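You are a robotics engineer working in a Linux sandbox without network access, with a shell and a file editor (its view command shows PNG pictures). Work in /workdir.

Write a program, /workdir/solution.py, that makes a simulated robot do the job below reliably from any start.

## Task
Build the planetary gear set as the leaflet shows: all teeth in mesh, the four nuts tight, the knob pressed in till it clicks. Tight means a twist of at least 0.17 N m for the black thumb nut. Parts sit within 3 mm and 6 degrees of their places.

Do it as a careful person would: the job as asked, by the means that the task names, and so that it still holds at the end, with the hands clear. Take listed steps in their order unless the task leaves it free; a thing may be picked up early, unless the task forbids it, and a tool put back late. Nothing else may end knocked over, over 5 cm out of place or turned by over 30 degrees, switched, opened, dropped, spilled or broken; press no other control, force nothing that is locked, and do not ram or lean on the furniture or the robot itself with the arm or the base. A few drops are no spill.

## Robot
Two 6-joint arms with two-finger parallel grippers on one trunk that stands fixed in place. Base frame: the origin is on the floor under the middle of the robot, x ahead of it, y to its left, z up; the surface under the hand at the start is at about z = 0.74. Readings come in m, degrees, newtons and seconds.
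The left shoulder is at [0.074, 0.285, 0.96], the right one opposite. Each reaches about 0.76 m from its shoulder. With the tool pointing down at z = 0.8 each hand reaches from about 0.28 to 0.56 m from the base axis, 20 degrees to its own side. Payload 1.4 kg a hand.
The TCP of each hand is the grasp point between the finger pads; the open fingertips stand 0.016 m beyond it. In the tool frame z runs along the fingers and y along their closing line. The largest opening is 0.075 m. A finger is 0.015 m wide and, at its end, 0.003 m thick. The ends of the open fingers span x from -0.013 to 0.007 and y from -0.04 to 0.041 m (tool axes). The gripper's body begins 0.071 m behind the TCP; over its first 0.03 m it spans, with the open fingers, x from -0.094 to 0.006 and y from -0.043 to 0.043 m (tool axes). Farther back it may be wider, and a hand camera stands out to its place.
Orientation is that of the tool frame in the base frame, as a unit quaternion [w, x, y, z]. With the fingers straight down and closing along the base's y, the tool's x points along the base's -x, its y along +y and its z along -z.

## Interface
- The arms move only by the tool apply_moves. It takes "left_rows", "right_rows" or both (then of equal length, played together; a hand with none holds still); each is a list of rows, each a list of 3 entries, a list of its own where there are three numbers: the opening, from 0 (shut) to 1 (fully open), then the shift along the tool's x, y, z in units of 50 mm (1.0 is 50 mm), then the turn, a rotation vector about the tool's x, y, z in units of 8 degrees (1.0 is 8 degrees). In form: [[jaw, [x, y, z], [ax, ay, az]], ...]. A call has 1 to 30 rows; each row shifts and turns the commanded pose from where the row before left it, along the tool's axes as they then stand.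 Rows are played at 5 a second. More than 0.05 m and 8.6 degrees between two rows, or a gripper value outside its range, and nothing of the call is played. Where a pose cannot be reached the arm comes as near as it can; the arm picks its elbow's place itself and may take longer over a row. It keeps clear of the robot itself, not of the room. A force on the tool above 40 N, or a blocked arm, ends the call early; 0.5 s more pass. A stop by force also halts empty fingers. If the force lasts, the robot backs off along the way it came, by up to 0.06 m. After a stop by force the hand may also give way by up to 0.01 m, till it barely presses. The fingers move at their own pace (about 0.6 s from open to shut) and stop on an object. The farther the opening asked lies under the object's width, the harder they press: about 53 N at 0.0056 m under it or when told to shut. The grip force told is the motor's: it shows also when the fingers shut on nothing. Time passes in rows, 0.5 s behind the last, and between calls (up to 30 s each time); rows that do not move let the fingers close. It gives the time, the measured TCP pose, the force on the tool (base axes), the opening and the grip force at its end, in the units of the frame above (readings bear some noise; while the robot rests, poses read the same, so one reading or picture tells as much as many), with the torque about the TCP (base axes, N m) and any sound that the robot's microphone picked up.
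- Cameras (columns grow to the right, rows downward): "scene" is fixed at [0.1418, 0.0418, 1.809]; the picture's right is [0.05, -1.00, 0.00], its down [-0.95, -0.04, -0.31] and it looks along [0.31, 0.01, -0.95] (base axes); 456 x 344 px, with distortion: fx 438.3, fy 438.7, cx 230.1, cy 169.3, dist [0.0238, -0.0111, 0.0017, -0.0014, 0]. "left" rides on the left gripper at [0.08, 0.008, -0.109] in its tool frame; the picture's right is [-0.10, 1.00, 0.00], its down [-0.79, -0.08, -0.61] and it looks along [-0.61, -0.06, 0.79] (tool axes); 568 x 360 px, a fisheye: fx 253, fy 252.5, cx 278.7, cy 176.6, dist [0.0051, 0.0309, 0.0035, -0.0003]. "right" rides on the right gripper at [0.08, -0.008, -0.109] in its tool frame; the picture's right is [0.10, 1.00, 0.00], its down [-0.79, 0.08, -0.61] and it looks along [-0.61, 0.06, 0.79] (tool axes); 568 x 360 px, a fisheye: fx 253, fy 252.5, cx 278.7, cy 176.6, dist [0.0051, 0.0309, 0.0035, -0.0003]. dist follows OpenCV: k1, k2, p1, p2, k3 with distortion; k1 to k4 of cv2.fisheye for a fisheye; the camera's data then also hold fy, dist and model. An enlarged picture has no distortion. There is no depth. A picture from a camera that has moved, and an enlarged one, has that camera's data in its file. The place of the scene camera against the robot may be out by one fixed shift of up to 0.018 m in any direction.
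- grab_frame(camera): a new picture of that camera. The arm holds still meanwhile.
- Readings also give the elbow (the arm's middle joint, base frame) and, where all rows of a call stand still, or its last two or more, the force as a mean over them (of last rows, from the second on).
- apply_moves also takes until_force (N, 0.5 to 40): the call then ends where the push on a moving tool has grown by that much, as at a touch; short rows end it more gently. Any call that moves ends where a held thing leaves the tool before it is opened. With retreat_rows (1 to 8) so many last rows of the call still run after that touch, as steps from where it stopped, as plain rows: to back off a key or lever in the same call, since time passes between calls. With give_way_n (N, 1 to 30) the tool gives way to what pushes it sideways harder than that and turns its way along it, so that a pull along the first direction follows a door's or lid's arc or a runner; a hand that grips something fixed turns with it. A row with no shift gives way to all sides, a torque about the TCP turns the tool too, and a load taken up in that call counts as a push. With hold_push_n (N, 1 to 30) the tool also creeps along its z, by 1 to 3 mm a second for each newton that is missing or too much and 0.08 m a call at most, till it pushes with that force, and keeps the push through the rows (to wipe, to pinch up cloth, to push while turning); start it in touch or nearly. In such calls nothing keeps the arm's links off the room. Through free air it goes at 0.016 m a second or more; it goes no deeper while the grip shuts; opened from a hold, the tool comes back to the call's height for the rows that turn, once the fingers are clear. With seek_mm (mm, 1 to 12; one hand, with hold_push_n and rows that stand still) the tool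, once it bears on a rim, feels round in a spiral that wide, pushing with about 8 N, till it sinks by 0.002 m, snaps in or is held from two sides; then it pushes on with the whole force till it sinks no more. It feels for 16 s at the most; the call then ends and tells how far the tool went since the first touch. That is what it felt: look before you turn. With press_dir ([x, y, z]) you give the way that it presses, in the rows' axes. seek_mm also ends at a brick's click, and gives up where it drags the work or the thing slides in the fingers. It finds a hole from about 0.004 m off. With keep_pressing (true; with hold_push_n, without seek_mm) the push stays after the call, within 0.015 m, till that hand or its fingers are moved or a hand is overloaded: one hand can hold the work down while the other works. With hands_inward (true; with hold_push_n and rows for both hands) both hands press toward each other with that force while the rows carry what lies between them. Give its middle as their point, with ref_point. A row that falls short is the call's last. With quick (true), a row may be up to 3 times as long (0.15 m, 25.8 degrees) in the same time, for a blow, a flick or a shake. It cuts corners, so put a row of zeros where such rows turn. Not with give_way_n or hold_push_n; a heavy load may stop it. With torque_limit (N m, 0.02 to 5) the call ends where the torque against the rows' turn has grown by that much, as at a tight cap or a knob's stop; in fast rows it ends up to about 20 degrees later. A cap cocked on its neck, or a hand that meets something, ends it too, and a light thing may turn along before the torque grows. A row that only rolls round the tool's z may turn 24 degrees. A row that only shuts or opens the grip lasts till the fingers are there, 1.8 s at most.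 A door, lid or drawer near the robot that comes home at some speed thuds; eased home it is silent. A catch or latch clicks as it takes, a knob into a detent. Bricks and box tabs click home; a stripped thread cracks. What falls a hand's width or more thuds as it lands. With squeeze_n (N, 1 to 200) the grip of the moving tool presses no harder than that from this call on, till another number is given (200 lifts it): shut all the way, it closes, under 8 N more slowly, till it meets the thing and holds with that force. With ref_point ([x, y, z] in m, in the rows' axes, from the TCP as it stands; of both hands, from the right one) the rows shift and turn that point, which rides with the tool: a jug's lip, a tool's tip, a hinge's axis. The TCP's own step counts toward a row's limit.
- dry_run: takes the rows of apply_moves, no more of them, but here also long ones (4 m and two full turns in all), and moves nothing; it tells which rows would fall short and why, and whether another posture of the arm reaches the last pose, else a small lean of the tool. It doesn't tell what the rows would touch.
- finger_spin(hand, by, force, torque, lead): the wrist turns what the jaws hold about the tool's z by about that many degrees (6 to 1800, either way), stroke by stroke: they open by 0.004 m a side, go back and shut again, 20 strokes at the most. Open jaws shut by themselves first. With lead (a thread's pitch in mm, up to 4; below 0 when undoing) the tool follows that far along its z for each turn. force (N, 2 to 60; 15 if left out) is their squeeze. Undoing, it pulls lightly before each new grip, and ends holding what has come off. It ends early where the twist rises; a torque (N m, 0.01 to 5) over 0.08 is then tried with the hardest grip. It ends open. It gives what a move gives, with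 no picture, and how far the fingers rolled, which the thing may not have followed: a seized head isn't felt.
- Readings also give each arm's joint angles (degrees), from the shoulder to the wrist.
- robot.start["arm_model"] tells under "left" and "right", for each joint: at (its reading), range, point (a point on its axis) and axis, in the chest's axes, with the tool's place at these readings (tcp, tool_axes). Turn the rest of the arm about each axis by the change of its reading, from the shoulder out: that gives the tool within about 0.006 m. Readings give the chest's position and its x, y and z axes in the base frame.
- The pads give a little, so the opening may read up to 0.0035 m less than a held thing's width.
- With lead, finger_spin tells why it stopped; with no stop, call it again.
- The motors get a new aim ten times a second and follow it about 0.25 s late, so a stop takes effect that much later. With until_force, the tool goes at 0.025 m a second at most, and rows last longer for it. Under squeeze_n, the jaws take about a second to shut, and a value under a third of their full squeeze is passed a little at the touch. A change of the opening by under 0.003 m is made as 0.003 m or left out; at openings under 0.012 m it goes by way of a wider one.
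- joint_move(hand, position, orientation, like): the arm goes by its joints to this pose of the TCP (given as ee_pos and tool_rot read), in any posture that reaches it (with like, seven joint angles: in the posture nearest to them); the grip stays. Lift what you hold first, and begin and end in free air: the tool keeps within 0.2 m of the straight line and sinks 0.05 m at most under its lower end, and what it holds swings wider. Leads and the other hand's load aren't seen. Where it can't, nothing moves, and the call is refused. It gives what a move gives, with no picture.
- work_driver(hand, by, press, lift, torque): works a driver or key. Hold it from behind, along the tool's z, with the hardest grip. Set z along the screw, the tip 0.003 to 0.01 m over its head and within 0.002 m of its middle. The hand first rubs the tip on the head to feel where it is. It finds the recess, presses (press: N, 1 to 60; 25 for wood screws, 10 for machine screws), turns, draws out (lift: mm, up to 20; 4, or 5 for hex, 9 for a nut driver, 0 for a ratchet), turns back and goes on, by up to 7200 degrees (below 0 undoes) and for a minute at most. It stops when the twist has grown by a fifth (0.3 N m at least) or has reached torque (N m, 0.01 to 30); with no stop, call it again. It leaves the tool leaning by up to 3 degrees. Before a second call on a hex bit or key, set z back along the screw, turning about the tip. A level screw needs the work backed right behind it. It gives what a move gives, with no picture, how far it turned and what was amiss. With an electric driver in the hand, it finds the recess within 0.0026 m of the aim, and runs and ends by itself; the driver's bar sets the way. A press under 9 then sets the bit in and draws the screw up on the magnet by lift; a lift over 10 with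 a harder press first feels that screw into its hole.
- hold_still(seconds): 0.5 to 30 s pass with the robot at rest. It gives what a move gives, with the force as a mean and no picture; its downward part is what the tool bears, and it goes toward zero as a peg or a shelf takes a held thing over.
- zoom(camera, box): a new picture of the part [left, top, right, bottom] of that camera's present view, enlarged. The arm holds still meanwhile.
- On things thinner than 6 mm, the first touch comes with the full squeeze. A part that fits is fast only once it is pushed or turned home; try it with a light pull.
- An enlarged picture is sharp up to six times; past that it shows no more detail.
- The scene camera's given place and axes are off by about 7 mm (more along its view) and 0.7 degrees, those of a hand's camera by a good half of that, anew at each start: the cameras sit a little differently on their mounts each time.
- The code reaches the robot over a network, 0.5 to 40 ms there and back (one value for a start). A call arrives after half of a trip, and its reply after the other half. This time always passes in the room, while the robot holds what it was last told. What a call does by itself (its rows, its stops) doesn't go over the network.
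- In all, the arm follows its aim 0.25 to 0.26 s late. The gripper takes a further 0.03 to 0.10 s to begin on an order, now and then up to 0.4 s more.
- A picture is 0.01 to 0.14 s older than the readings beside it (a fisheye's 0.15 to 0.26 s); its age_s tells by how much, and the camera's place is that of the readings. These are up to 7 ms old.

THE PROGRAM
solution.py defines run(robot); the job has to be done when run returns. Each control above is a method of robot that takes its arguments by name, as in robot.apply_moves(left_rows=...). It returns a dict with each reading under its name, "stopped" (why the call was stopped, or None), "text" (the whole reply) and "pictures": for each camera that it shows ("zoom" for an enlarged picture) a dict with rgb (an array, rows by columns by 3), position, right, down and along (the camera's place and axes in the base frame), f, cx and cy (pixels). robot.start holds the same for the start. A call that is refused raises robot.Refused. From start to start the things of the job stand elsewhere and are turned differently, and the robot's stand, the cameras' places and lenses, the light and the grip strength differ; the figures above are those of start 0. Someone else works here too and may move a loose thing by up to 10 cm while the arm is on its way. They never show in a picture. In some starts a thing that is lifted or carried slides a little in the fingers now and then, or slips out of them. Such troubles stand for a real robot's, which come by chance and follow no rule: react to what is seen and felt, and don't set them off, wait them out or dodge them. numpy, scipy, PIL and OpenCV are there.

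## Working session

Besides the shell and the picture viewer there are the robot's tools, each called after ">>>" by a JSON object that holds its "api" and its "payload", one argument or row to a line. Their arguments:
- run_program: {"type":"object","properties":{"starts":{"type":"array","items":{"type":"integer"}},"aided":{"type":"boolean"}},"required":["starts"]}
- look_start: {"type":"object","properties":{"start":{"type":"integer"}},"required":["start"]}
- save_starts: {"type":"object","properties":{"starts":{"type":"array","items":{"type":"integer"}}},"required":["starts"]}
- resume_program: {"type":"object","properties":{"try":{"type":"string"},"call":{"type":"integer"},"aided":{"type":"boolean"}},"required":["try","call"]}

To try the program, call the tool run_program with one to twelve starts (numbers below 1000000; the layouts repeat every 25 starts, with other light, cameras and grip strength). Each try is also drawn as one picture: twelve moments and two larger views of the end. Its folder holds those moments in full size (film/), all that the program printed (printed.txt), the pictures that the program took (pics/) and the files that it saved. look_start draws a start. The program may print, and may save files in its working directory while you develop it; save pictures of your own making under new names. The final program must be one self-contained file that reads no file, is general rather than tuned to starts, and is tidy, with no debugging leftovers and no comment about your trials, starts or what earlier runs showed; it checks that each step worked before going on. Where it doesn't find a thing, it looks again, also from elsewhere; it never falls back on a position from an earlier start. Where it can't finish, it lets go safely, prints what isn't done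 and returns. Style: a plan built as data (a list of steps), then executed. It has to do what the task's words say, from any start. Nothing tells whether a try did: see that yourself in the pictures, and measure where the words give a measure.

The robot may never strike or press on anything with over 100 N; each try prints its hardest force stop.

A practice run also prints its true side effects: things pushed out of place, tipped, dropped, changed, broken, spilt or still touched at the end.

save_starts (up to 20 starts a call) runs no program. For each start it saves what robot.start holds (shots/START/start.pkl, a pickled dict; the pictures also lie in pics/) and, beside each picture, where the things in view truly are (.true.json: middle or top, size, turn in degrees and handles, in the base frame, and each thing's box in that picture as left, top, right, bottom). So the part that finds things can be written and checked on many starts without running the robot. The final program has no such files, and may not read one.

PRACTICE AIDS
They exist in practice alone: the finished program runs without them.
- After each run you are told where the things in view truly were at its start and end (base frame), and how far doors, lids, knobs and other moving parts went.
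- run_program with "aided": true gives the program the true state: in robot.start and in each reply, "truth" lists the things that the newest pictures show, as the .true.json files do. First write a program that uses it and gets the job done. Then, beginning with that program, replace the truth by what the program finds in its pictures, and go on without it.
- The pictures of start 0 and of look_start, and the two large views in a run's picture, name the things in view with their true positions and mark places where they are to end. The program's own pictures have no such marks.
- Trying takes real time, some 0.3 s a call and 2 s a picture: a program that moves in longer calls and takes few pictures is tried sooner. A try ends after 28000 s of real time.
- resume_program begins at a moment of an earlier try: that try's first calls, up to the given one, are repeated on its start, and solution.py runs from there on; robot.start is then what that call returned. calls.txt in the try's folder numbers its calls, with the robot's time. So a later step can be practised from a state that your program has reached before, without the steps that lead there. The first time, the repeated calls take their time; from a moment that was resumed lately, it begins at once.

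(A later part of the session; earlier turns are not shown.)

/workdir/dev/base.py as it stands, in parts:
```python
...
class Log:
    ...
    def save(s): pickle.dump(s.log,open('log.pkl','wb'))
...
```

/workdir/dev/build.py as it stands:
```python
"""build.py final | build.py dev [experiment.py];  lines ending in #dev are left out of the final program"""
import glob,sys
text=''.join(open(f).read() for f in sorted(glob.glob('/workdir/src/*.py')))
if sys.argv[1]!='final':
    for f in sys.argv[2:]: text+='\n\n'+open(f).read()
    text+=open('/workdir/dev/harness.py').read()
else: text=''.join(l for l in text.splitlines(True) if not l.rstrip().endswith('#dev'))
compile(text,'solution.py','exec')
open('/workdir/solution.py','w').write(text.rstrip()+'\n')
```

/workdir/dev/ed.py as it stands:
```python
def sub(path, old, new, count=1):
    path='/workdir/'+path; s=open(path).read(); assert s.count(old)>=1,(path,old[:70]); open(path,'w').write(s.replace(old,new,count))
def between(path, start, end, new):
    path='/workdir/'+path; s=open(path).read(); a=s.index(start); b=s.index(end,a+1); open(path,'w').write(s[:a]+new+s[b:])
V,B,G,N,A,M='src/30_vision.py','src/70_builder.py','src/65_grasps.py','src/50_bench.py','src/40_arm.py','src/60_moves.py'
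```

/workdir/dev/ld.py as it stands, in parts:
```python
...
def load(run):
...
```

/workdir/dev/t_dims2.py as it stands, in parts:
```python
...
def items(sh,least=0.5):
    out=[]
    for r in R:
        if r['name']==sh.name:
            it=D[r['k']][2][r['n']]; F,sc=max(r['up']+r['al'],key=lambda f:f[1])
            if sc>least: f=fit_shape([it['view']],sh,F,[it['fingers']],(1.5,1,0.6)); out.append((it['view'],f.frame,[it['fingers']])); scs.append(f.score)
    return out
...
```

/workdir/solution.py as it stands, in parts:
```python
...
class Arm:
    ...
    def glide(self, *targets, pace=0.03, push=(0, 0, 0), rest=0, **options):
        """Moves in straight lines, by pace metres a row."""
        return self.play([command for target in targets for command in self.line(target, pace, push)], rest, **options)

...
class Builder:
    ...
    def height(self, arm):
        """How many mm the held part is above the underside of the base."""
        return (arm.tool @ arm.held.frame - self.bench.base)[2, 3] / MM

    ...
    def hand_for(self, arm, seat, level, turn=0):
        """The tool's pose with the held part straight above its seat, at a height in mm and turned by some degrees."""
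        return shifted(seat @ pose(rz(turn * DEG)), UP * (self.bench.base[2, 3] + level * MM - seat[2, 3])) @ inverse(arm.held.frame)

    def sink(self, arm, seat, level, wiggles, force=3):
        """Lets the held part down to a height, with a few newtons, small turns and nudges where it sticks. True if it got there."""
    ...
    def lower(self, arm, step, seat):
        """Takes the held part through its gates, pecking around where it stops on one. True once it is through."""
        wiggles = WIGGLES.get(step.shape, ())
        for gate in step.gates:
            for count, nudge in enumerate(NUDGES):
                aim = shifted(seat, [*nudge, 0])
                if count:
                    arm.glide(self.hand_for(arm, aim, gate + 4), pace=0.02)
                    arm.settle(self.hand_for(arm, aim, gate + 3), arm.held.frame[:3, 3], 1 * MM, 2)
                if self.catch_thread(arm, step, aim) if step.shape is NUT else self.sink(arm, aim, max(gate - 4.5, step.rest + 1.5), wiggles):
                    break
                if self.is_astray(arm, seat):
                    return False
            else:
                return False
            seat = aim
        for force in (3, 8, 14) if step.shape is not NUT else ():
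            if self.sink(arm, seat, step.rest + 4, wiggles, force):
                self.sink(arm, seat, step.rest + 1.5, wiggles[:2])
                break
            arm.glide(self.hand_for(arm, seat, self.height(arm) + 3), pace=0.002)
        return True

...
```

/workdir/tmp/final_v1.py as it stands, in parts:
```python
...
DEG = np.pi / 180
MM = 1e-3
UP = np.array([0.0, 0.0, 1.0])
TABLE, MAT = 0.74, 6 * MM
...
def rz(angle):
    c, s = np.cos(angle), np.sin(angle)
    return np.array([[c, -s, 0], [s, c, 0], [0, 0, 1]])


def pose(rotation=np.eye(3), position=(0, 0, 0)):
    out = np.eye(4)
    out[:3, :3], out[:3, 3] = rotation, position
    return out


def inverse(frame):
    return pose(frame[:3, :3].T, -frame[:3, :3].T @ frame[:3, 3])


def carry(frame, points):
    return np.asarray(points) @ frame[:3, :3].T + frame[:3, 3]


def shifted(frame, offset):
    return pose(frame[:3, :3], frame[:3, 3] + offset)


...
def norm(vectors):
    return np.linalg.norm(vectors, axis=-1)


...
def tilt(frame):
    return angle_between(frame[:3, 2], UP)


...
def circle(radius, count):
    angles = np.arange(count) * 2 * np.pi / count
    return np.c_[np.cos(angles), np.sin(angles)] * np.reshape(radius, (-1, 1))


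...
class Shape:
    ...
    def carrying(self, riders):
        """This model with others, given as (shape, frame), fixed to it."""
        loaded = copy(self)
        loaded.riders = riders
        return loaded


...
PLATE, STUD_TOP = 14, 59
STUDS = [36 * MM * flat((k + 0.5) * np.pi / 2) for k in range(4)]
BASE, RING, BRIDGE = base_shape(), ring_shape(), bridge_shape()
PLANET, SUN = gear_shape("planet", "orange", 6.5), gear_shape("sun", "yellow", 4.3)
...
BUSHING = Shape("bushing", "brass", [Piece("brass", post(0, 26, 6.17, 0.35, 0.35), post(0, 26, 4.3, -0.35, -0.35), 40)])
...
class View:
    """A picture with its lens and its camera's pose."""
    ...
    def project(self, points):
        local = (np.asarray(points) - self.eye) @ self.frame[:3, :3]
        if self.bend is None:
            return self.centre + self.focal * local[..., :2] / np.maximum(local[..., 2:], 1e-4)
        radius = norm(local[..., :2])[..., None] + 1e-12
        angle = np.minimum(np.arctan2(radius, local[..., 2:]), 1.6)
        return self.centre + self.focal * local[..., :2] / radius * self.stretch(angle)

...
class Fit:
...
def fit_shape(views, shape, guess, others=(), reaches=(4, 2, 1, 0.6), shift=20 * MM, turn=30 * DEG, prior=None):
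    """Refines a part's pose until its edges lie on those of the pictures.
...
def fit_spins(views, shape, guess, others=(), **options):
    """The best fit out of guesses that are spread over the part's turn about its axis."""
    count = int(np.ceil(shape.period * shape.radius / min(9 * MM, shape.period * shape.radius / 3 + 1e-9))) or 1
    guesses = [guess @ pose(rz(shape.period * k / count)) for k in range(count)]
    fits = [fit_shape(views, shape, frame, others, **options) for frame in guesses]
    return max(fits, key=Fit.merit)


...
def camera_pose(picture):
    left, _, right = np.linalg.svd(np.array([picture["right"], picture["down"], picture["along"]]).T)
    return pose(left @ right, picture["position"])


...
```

View /workdir/tmp/m.png

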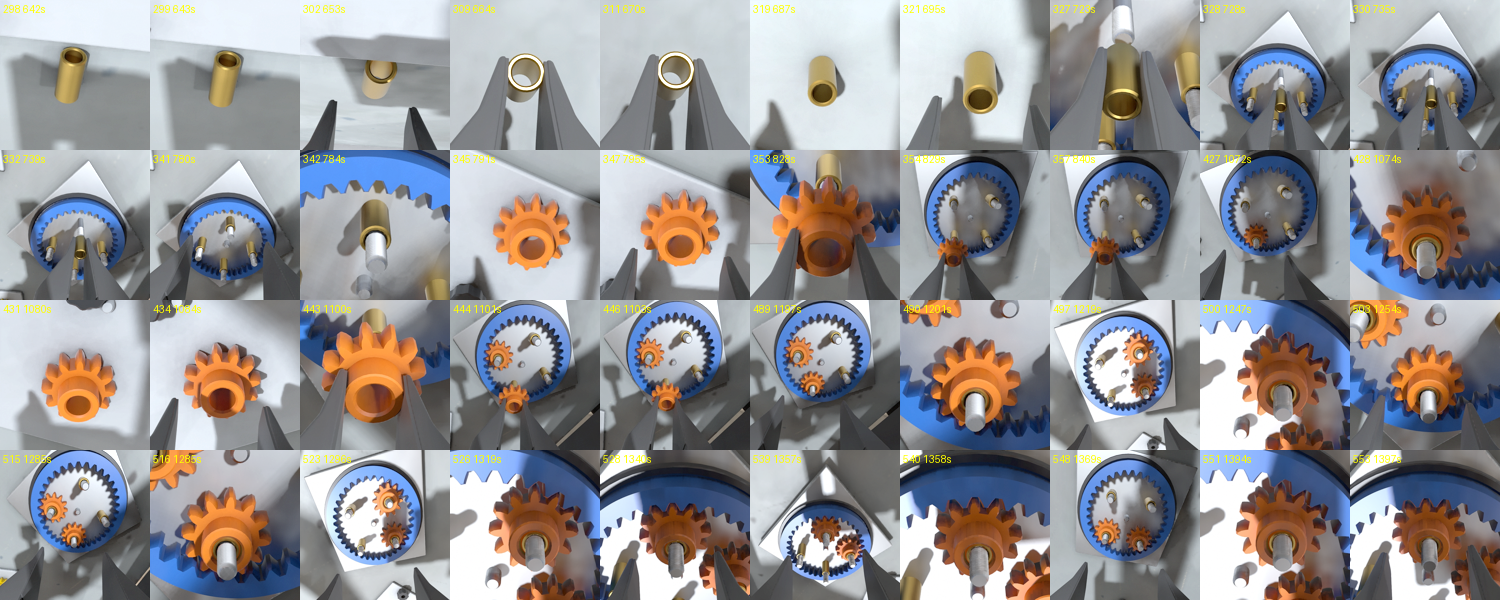

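```bash
cd /workdir && python - <<'E'
import glob,re,numpy as np,json
from PIL import Image,ImageDraw
T={int(l.split()[0]):float(l.split()[1]) for l in open('runs/038_start78/calls.txt') if l.split()[0].isdigit()}
fs=sorted(glob.glob('runs/038_start78/pics/*_zoom.png'),key=lambda f:int(re.search(r'(\d+)_zoom',f).group(1)))
n=lambda f:int(re.search(r'(\d+)_zoom',f).group(1))
print([(n(f),int(T[n(f)])) for f in fs if 550<n(f)<720])
sel=[f for f in fs if n(f) in (428,490,500,503,516,526,540,553)]+[f for f in fs if 553<n(f)][:12]
S=300; C=5
W=Image.new('RGB',(C*S,(len(sel)+C-1)//C*S))
for k,f in enumerate(sel):
    im=Image.open(f).convert('RGB').resize((S,S)); a=np.array(im,float); a=np.clip(a/np.percentile(a,99),0,1); im=Image.fromarray((255*a**0.7).astype('uint8'))
    ImageDraw.Draw(im).text((3,3),f'{n(f)} {T[n(f)]:.0f}s',fill=(255,255,0)); W.paste(im,(k%C*S,k//C*S))
W.save('tmp/m.png'); print(W.size)
E
sed -n 488,640p runs/038_start78/calls.txt | awk '{printf "%s:%s ", $1, substr($4,1,1)}'; ls runs/038_start78/pics | awk -F_ '$1>485 && $1<640' | grep png | tr '\n' ' '
```

```text
[(551, 1393), (553, 1397), (572, 1437), (573, 1437), (579, 1451), (581, 1456), (583, 1468), (595, 1510), (596, 1513), (602, 1518), (604, 1523), (606, 1525), (617, 1563), (618, 1564), (624, 1575), (626, 1581), (632, 1599), (633, 1599), (661, 1706), (662, 1707), (668, 1712), (670, 1720), (672, 1724), (681, 1748), (682, 1752), (685, 1763), (687, 1765), (694, 1785), (695, 1790), (697, 1793)]
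(1500, 1200)
488:a 489:j 490:a 491:a 492:z 493:a 494:a 495:z 496:a 497:z 498:a 499:a 500:a 501:a 502:a 503:a 504:a 505:a 506:a 507:a 508:a 509:a 510:a 511:a 512:a 513:a 514:a 515:z 516:z 517:a 518:a 519:a 520:j 521:a 522:z 523:a 524:z 525:a 526:z 527:a 528:a 529:a 530:a 531:a 532:a 533:a 534:a 535:a 536:a 537:z 538:z 539:a 540:a 541:a 542:j 543:a 544:z 545:a 546:z 547:a 548:z 549:a 550:a 551:a 552:a 553:a 554:a 555:a 556:a 557:a 558:a 559:z 560:z 561:j 562:a 563:j 564:a 565:z 566:a 567:z 568:a 569:a 570:a 571:j 572:a 573:z 574:z 575:a 576:a 577:a 578:a 579:a 580:a 581:a 582:a 583:a 584:a 585:a 586:a 587:a 588:a 589:a 590:a 591:a 592:a 593:a 594:a 595:a 596:a 597:a 598:a 599:a 600:a 601:z 602:z 603:a 604:a 605:a 606:j 607:a 608:z 609:a 610:z 611:a 612:z 613:a 614:a 615:a 616:a 617:a 618:a 619:a 620:z 621:z 622:j 623:a 624:z 625:a 626:z 627:a 628:a 629:a 630:a 631:j 632:a 633:z 634:z 635:a 636:z 637:a 638:a 639:a 640:a 489_zoom.png 490_zoom.png 497_zoom.png 500_zoom.png 503_zoom.png 515_zoom.png 516_zoom.png 523_zoom.png 526_zoom.png 528_zoom.png 539_zoom.png 540_zoom.png 548_zoom.png 551_zoom.png 553_zoom.png 572_zoom.png 573_zoom.png 579_zoom.png 581_zoom.png 583_zoom.png 595_zoom.png 596_zoom.png 602_zoom.png 604_zoom.png 606_zoom.png 617_zoom.png 618_zoom.png 624_zoom.png 626_zoom.png 632_zoom.png 633_zoom.png 
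```

View /workdir/tmp/m.png

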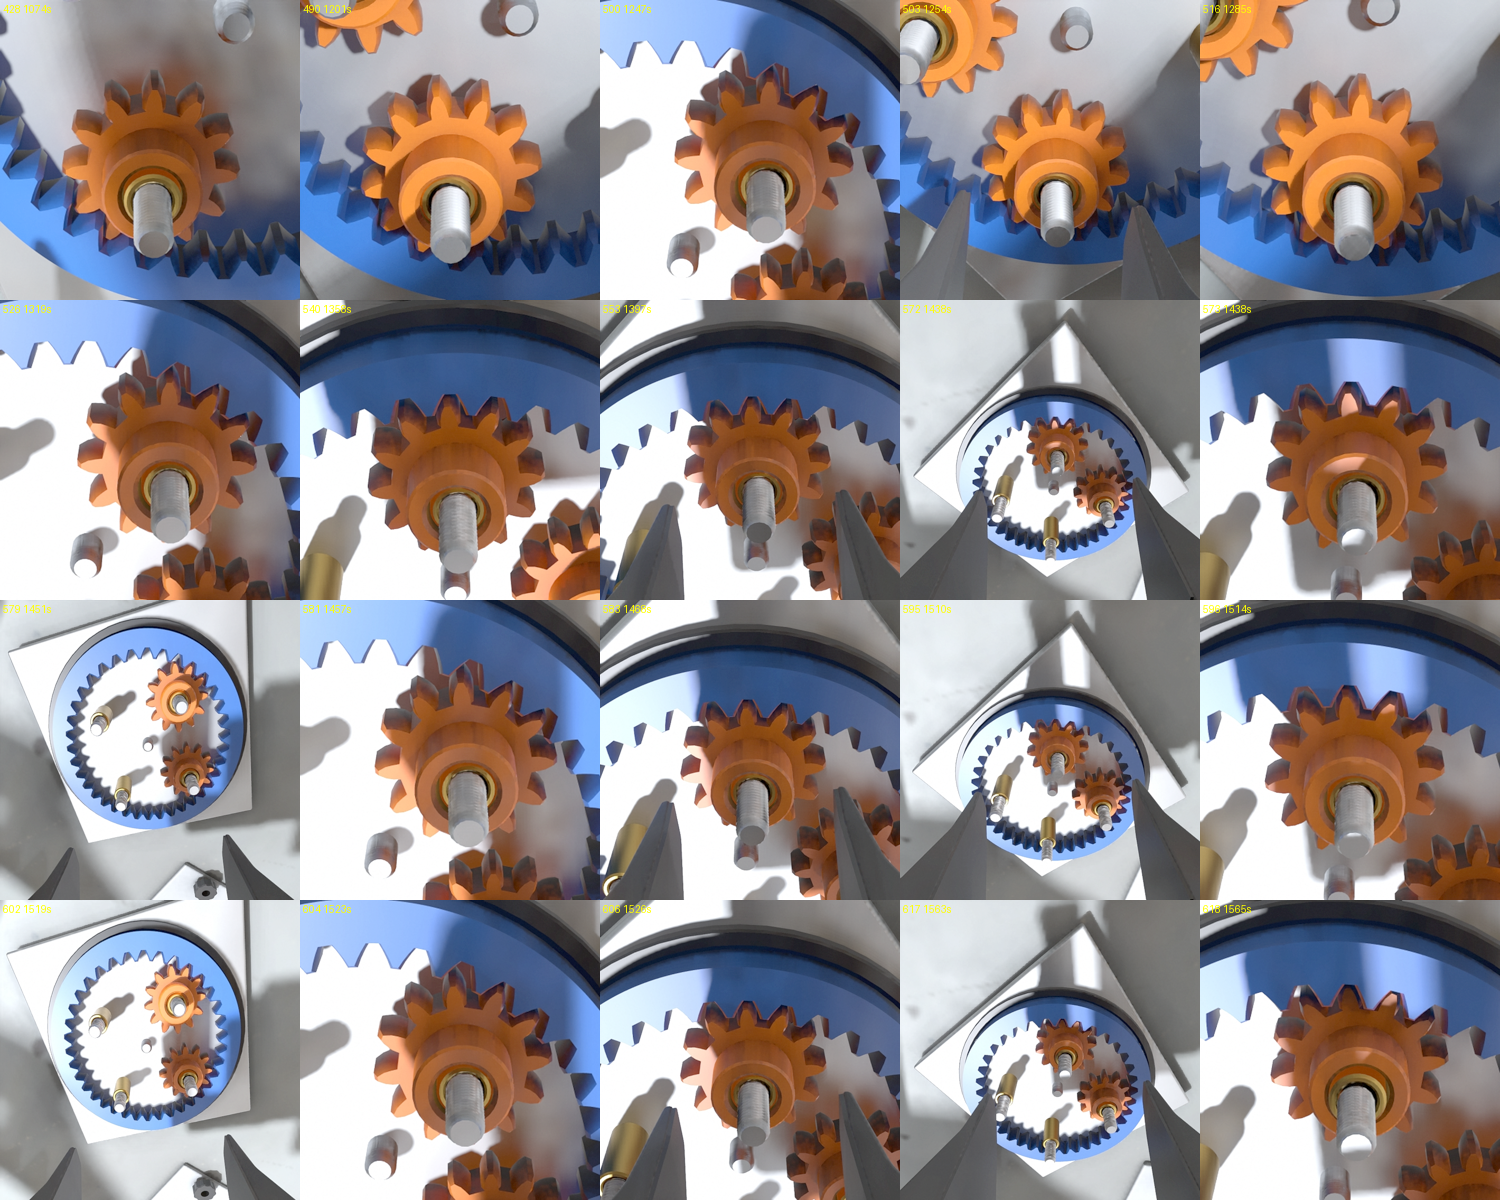

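```bash
cd /workdir && cat runs/038_start78/pics/489_zoom.json; echo; sed -n '/^class View/,/^def fit_shape/p' src/30_vision.py | head -90; sed -n '/^def fit_shape/,/^def [a-e,g-z]/p' src/30_vision.py | head -90
```

```text
{"position": [0.3205, -0.0295, 0.9397], "right": [-0.9234, -0.383, -0.0271], "down": [-0.3032, 0.6838, 0.6637], "along": [-0.2355, 0.6211, -0.7475], "f": 433.6, "cx": 226.8, "cy": 413.6, "age_s": 0.245}
class View:
    """A picture with its lens and its camera's pose."""

    def __init__(self, picture, frame, gains=1.0, angles=None):
        self.rgb, self.frame, self.angles = (picture["rgb"] * gains).astype(np.float32), frame, angles
        self.focal = np.array([picture["f"], picture.get("fy", picture["f"])])
        self.centre = np.array([picture["cx"], picture["cy"]])
        self.bend = np.array(picture["dist"]) if picture.get("model") == "fisheye" else None
        self.blurs = {}
        self.number = picture.get("number")  #dev

    @property
    def eye(self):
        return self.frame[:3, 3]

    def stretch(self, angle):
        return angle * (1 + np.polyval(np.r_[self.bend[::-1], 0], angle ** 2))

    def project(self, points):
        local = (np.asarray(points) - self.eye) @ self.frame[:3, :3]
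        if self.bend is None:
            return self.centre + self.focal * local[..., :2] / np.maximum(local[..., 2:], 1e-4)
        radius = norm(local[..., :2])[..., None] + 1e-12
        angle = np.minimum(np.arctan2(radius, local[..., 2:]), 1.6)
        return self.centre + self.focal * local[..., :2] / radius * self.stretch(angle)

    def rays(self, pixels):
        plane = (np.asarray(pixels, float) - self.centre) / self.focal
        radius = norm(plane)[..., None] + 1e-12
        angles = np.linspace(0, 1.6, 400)
        angle = np.arctan(radius) if self.bend is None else np.interp(radius, self.stretch(angles), angles)
        return np.concatenate([plane / radius * np.sin(angle), np.cos(angle)], -1) @ self.frame[:3, :3].T

    def on_level(self, pixels, height):
        rays = self.rays(pixels)
        return self.eye + rays * ((height - self.eye[2]) / np.minimum(rays[..., 2:], -0.02))

    def covers(self, pixels, margin=2):
        return ((pixels >= margin) & (pixels < np.array(self.rgb.shape[1::-1]) - 1 - margin)).all(-1)

    def sample(self, pixels, blur):
        if blur not in self.blurs:
            self.blurs[blur] = cv2.GaussianBlur(self.rgb, (0, 0), blur)
        grid = np.asarray(pixels, np.float32)
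        return cv2.remap(self.blurs[blur], grid[..., 0], grid[..., 1], cv2.INTER_LINEAR, borderMode=cv2.BORDER_REPLICATE)


def first_hits(eye, rays, things):
    """The distance along each ray to the nearest of the things, and the colour there."""
    distance, colour = np.full(len(rays), np.inf), np.full(len(rays), "none", "U8")
    for shape, frame in things:
        local_eye, local_rays = carry(inverse(frame), eye), rays @ frame[:3, :3]
        for piece in shape.pieces:
            found = piece.hit(local_eye, local_rays)
            colour[found < distance] = piece.colour
            distance = np.minimum(distance, found)
    return distance, colour


def visible_edges(view, shape, frame, others, limit=1400):
    """Edge points of a model that the camera sees, with their direction and the colours on both sides."""
    members, found = [(shape, np.eye(4)), *shape.riders], []
    for member, place in members:
        eye = carry(inverse(frame @ place), view.eye)
        for piece in filter(lambda piece: piece.edges, member.pieces):
            points, tangents, first, second, lengths = piece.edges
            sight = unit(points - eye)
            a, b = (first * sight).sum(1) < 0, (second * sight).sum(1) < 0
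            outline = a != b
            keep = outline | (a & b & ((first * second).sum(1) < 0.8))
            side = np.cross(tangents[keep], sight[keep])
            outward = unit(side) * np.where(((first + second)[keep] * side).sum(1) < 0, -1, 1)[:, None]
            found.append((carry(place, points[keep]), outward @ place[:3, :3].T, outline[keep], lengths[keep] * norm(side),
                          np.full(keep.sum(), piece.colour, "U8")))
    points, outward, outline, lengths, colour = (np.concatenate(column) for column in zip(*found))
    some, limit = np.flatnonzero(view.covers(view.project(carry(frame, points)), 4)), limit + 150 * len(shape.riders)
    if len(some) > limit:
        some = some[np.linspace(0, len(some) - 1, limit).astype(int)]
    sight = carry(frame, points[some] + outward[some] * outline[some, None] * 0.4 * MM) - view.eye
    distance, behind = first_hits(view.eye, unit(sight), [(member, frame @ place) for member, place in members] + list(others))
    seen = distance > norm(sight) - 1.2 * MM
    behind = np.where(outline[some], behind, colour[some])[seen]
    some = some[seen]
    return points[some], outward[some], lengths[some], colour[some], behind


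class Profiles:
    """The picture's edge strength across each visible model edge."""

    def __init__(self, view, shape, frame, others, reach):
def fit_shape(views, shape, guess, others=(), reaches=(4, 2, 1, 0.6), shift=20 * MM, turn=30 * DEG, prior=None):
    """Refines a part's pose until its edges lie on those of the pictures.

    reaches: how far, in mm, each pass looks for edges. shift and turn: how far the pose may stray from
    the prior, for all axes or for each. The score is the share of the outline that was matched.
    """
    prior = guess if prior is None else prior
    stiffness = np.r_[np.ones(3) / shift, np.ones(3) / turn] ** 2
    fit = Fit(guess)
    for reach in reaches:
        sets = [Profiles(view, shape, fit.frame, others, reach * MM) for view in views]
        sets = [edges for edges in sets if edges.count >= 5]
        if not sets:
            return Fit(fit.frame)
        for width in reach * MM * np.array([0.6, 0.45, 0.3, 0.2]):
            pivot = carry(fit.frame, shape.middle)
            stray = np.r_[pivot - carry(prior, shape.middle), rotvec(fit.frame[:3, :3] @ prior[:3, :3].T)]
            fit.information, pull = np.zeros((6, 6)), -stiffness * stray
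            for edges in sets:
                gaps, votes = edges.match(fit.frame, width)
                jacobian = edges.jacobian(fit.frame, pivot)
                weights = edges.weights * votes / (8 * np.maximum(width * edges.scale, 0.8) ** 2)
                fit.information += jacobian.T @ (jacobian * weights[:, None])
                pull += jacobian.T @ (weights * gaps)
            step = np.linalg.solve(fit.information + np.diag(stiffness), pull)
            fit.frame = shifted(turned(fit.frame, rot(step[3:]), pivot), step[:3])
    votes = np.concatenate([edges.match(fit.frame, 0.2 * MM)[1] for edges in sets])
    weights = np.concatenate([edges.weights * np.where(edges.sure, 1.0, 0.25) for edges in sets])
    fit.score, fit.seen = float(votes @ weights / weights.sum()), float(weights.sum())
    return fit


def fit_spins(views, shape, guess, others=(), **options):
    """The best fit out of guesses that are spread over the part's turn about its axis."""
    count = int(np.ceil(shape.period * shape.radius / min(9 * MM, shape.period * shape.radius / 3 + 1e-9))) or 1
    guesses = [guess @ pose(rz(shape.period * k / count)) for k in range(count)]
    fits = [fit_shape(views, shape, frame, others, **options) for frame in guesses]
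    return max(fits, key=Fit.merit)


def attitudes(shape, most_tilt):
```

```bash
cd /workdir && cat > tmp/t20.py <<'E'
import sys,json,numpy as np,importlib.util
from PIL import Image
sp=importlib.util.spec_from_file_location('sol','/workdir/tmp/final_v1.py'); S=importlib.util.module_from_spec(sp); sys.modules['sol']=S; sp.loader.exec_module(S)
from sol import *
np.set_printoptions(precision=1,suppress=True)
run=sys.argv[1]; bx,by,byaw=map(float,sys.argv[2].split(','))
def view(n):
    p=json.load(open(f'/workdir/runs/{run}/pics/{n:03d}_zoom.json')); p['rgb']=np.array(Image.open(f'/workdir/runs/{run}/pics/{n:03d}_zoom.png').convert('RGB'))
    return View(p,camera_pose(p))
for pair in sys.argv[3:]:
    a,b=map(int,pair.split(',')); wide,close=view(a),view(b)
    g=pose(rz(byaw*DEG),[bx,by,TABLE])
    model=BASE.carrying([(BUSHING,pose(position=s+UP*PLATE*MM)) for s in STUDS])
    opt=dict(shift=30*MM,turn=6*DEG)
    st=[shifted(g,o) for o in [np.zeros(3),*np.c_[circle(.014,4),np.zeros(4)],UP*.015,-UP*.015]]
    r=max((fit_shape([wide],model,s,[(RING,s@pose(position=UP*PLATE*MM))],(14,9,5,3),**opt) for s in st),key=Fit.merit)
    r=fit_spins([wide],model,r.frame,[(RING,r.frame@pose(position=UP*PLATE*MM))],reaches=(2.4,1.5,1,.8),**opt)
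    ring=fit_spins([wide],RING,r.frame@pose(position=UP*PLATE*MM),[(model,r.frame)],reaches=(3,2,1,.6),shift=5*MM,turn=np.array([3,3,20])*DEG)
    stud=min(STUDS,key=lambda s:norm(close.project(carry(r.frame,s+UP*.027))-np.array(close.rgb.shape[:2])/2))
    out=[]
    for z in (14,18,22,26):
        f=fit_spins([close],PLANET,r.frame@pose(position=stud+UP*z*MM),[(model,r.frame),(RING,ring.frame)],reaches=(3,2,1,.6),shift=np.array([3,3,10])*MM,turn=np.array([3,3,20])*DEG)
        out.append((f.score,(inverse(r.frame)@f.frame)[:3,3]/MM-stud/MM,tilt(inverse(r.frame)@f.frame)/DEG))
    s,p,t=max(out,key=lambda o:o[0])
    print(pair,'base %.2f'%r.score,'ring %.2f'%ring.score,(inverse(r.frame)@ring.frame)[:3,3]/MM,'tilt %.1f'%(tilt(inverse(r.frame)@ring.frame)/DEG),'| planet %.2f'%s,p,'tilt %.1f'%t,flush=True)
E
OMP_NUM_THREADS=1 python tmp/t20.py 038_start78 0.3,0.007,-44 427,428 489,490 515,516 539,540 572,573 595,596 617,618 632,633 661,662
```

```text
427,428 base 0.67 ring 0.56 [ 0.8 -0.5 15.9] tilt 0.1 | planet 0.60 [ 0.1  0.2 15.3] tilt 0.4
489,490 base 0.51 ring 0.53 [ 0.   0.1 15.9] tilt 0.1 | planet 0.76 [ 0.3 -0.1 18.7] tilt 0.2
515,516 base 0.46 ring 0.52 [ 0.1 -0.2 15.4] tilt 0.5 | planet 0.76 [ 0.5 -0.5 18.5] tilt 0.5
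539,540 base 0.67 ring 0.54 [ 1.1  1.7 15.2] tilt 0.8 | planet 0.70 [ 0.1  0.4 17.7] tilt 0.5
572,573 base 0.64 ring 0.48 [-1.6  1.  15.4] tilt 0.9 | planet 0.61 [-0.4  0.6 18. ] tilt 0.7
595,596 base 0.62 ring 0.46 [-1.5  0.7 15.3] tilt 0.9 | planet 0.61 [-0.3  0.4 17.8] tilt 0.8
617,618 base 0.64 ring 0.48 [-1.6  1.1 15.4] tilt 0.8 | planet 0.60 [-0.6  1.5 14.3] tilt 0.7
632,633 base 0.16 ring 0.45 [ 0.7  4.4 17.7] tilt 5.1 | planet 0.14 [ 1.5 -1.3 26.8] tilt 0.9
661,662 base 0.63 ring 0.49 [-1.5  0.5 15.7] tilt 1.2 | planet 0.54 [-1.5  0.5 17.8] tilt 0.7
```

```bash
cd /workdir && python - <<'E'
import glob,re,numpy as np,collections
R=collections.defaultdict(list); rest={'ring':14,'bushing':14,'planet':14,'sun':14,'bridge':40,'knob':31}
for f in sorted(glob.glob('runs/03[346]_start*/notes.txt')):
    name=h=None
    for l in open(f):
        w=l.split()
        if len(w)>3 and w[1]=='STEP': name,h=w[3],None
        m=re.search(r'sink \S+ turn \S+ at (\S+)',l)
        if m: h=float(m.group(1))
        m=re.search(r'placed (\S+) \[([^\]]*)\]',l)
        if m and h is not None and name in rest and float(m.group(1))>.33:
            R[name].append((h-rest[name],float(m.group(2).split()[2]))); h=None
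for k,v in R.items():
    v=np.array(v); print(k,len(v),'hand pct',np.percentile(v[:,0],[5,50,90,97,100]).round(1),'seen pct',np.percentile(v[:,1],[5,50,90,97,100]).round(1),' seen>2:',[tuple(map(float,x)) for x in v[v[:,1]>2].round(1)][:12],' hand>1.5:',int((v[:,0]>1.5).sum()))
E
```

```text
ring 36 hand pct [0.2 0.8 1.3 1.4 1.4] seen pct [1.6 1.8 2.  2.1 2.4]  seen>2: [(0.2, 2.1), (0.6, 2.4), (0.9, 2.1)]  hand>1.5: 0
bushing 144 hand pct [-0.3  0.6  1.3  1.4 25.8] seen pct [-1.6 -0.2  1.   1.3  1.8]  seen>2: []  hand>1.5: 3
planet 147 hand pct [ 0.3  1.1  1.9  6.3 11.6] seen pct [ 0.4  0.9  1.6  3.9 12.4]  seen>2: [(11.6, 12.4), (1.4, 2.3), (3.2, 2.5), (10.1, 9.5), (9.3, 9.8), (1.8, 2.2), (8.9, 8.7), (2.3, 2.7), (2.3, 3.2), (3.3, 4.3), (1.9, 2.6), (1.1, 2.2)]  hand>1.5: 23
sun 35 hand pct [0.7 1.2 1.4 1.5 1.5] seen pct [1.1 1.4 1.7 1.8 1.8]  seen>2: []  hand>1.5: 0
bridge 35 hand pct [0.  1.2 1.4 1.5 1.6] seen pct [0.6 1.4 1.9 2.  2. ]  seen>2: []  hand>1.5: 1
knob 28 hand pct [-0.9  0.3  1.3  1.3  1.4] seen pct [-1.5  0.   0.6  0.7  0.8]  seen>2: []  hand>1.5: 0
```

```bash
cd /workdir && python - <<'E'
import sys; sys.path.insert(0,'dev')
from ed import *
sub(B,'''            if self.sink(arm, seat, step.rest + 4, wiggles, force):
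                self.sink(arm, seat, step.rest + 1.5, wiggles[:2])
                break
            arm.glide(self.hand_for(arm, seat, self.height(arm) + 3), pace=0.002)
''','''            if force > 3:
                arm.glide(self.hand_for(arm, seat, self.height(arm) + 3), pace=0.002)
            if self.sink(arm, seat, step.rest + 2.5, wiggles, force):
                self.sink(arm, seat, step.rest + 1.5, wiggles[:2])
                break
''')
E
python dev/build.py final && cp solution.py tmp/final_v2.py && diff tmp/final_v1.py tmp/final_v2.py
```

```text
1947c1947,1949
<             if self.sink(arm, seat, step.rest + 4, wiggles, force):
---
>             if force > 3:
>                 arm.glide(self.hand_for(arm, seat, self.height(arm) + 3), pace=0.002)
>             if self.sink(arm, seat, step.rest + 2.5, wiggles, force):
1950d1951
<             arm.glide(self.hand_for(arm, seat, self.height(arm) + 3), pace=0.002)
```

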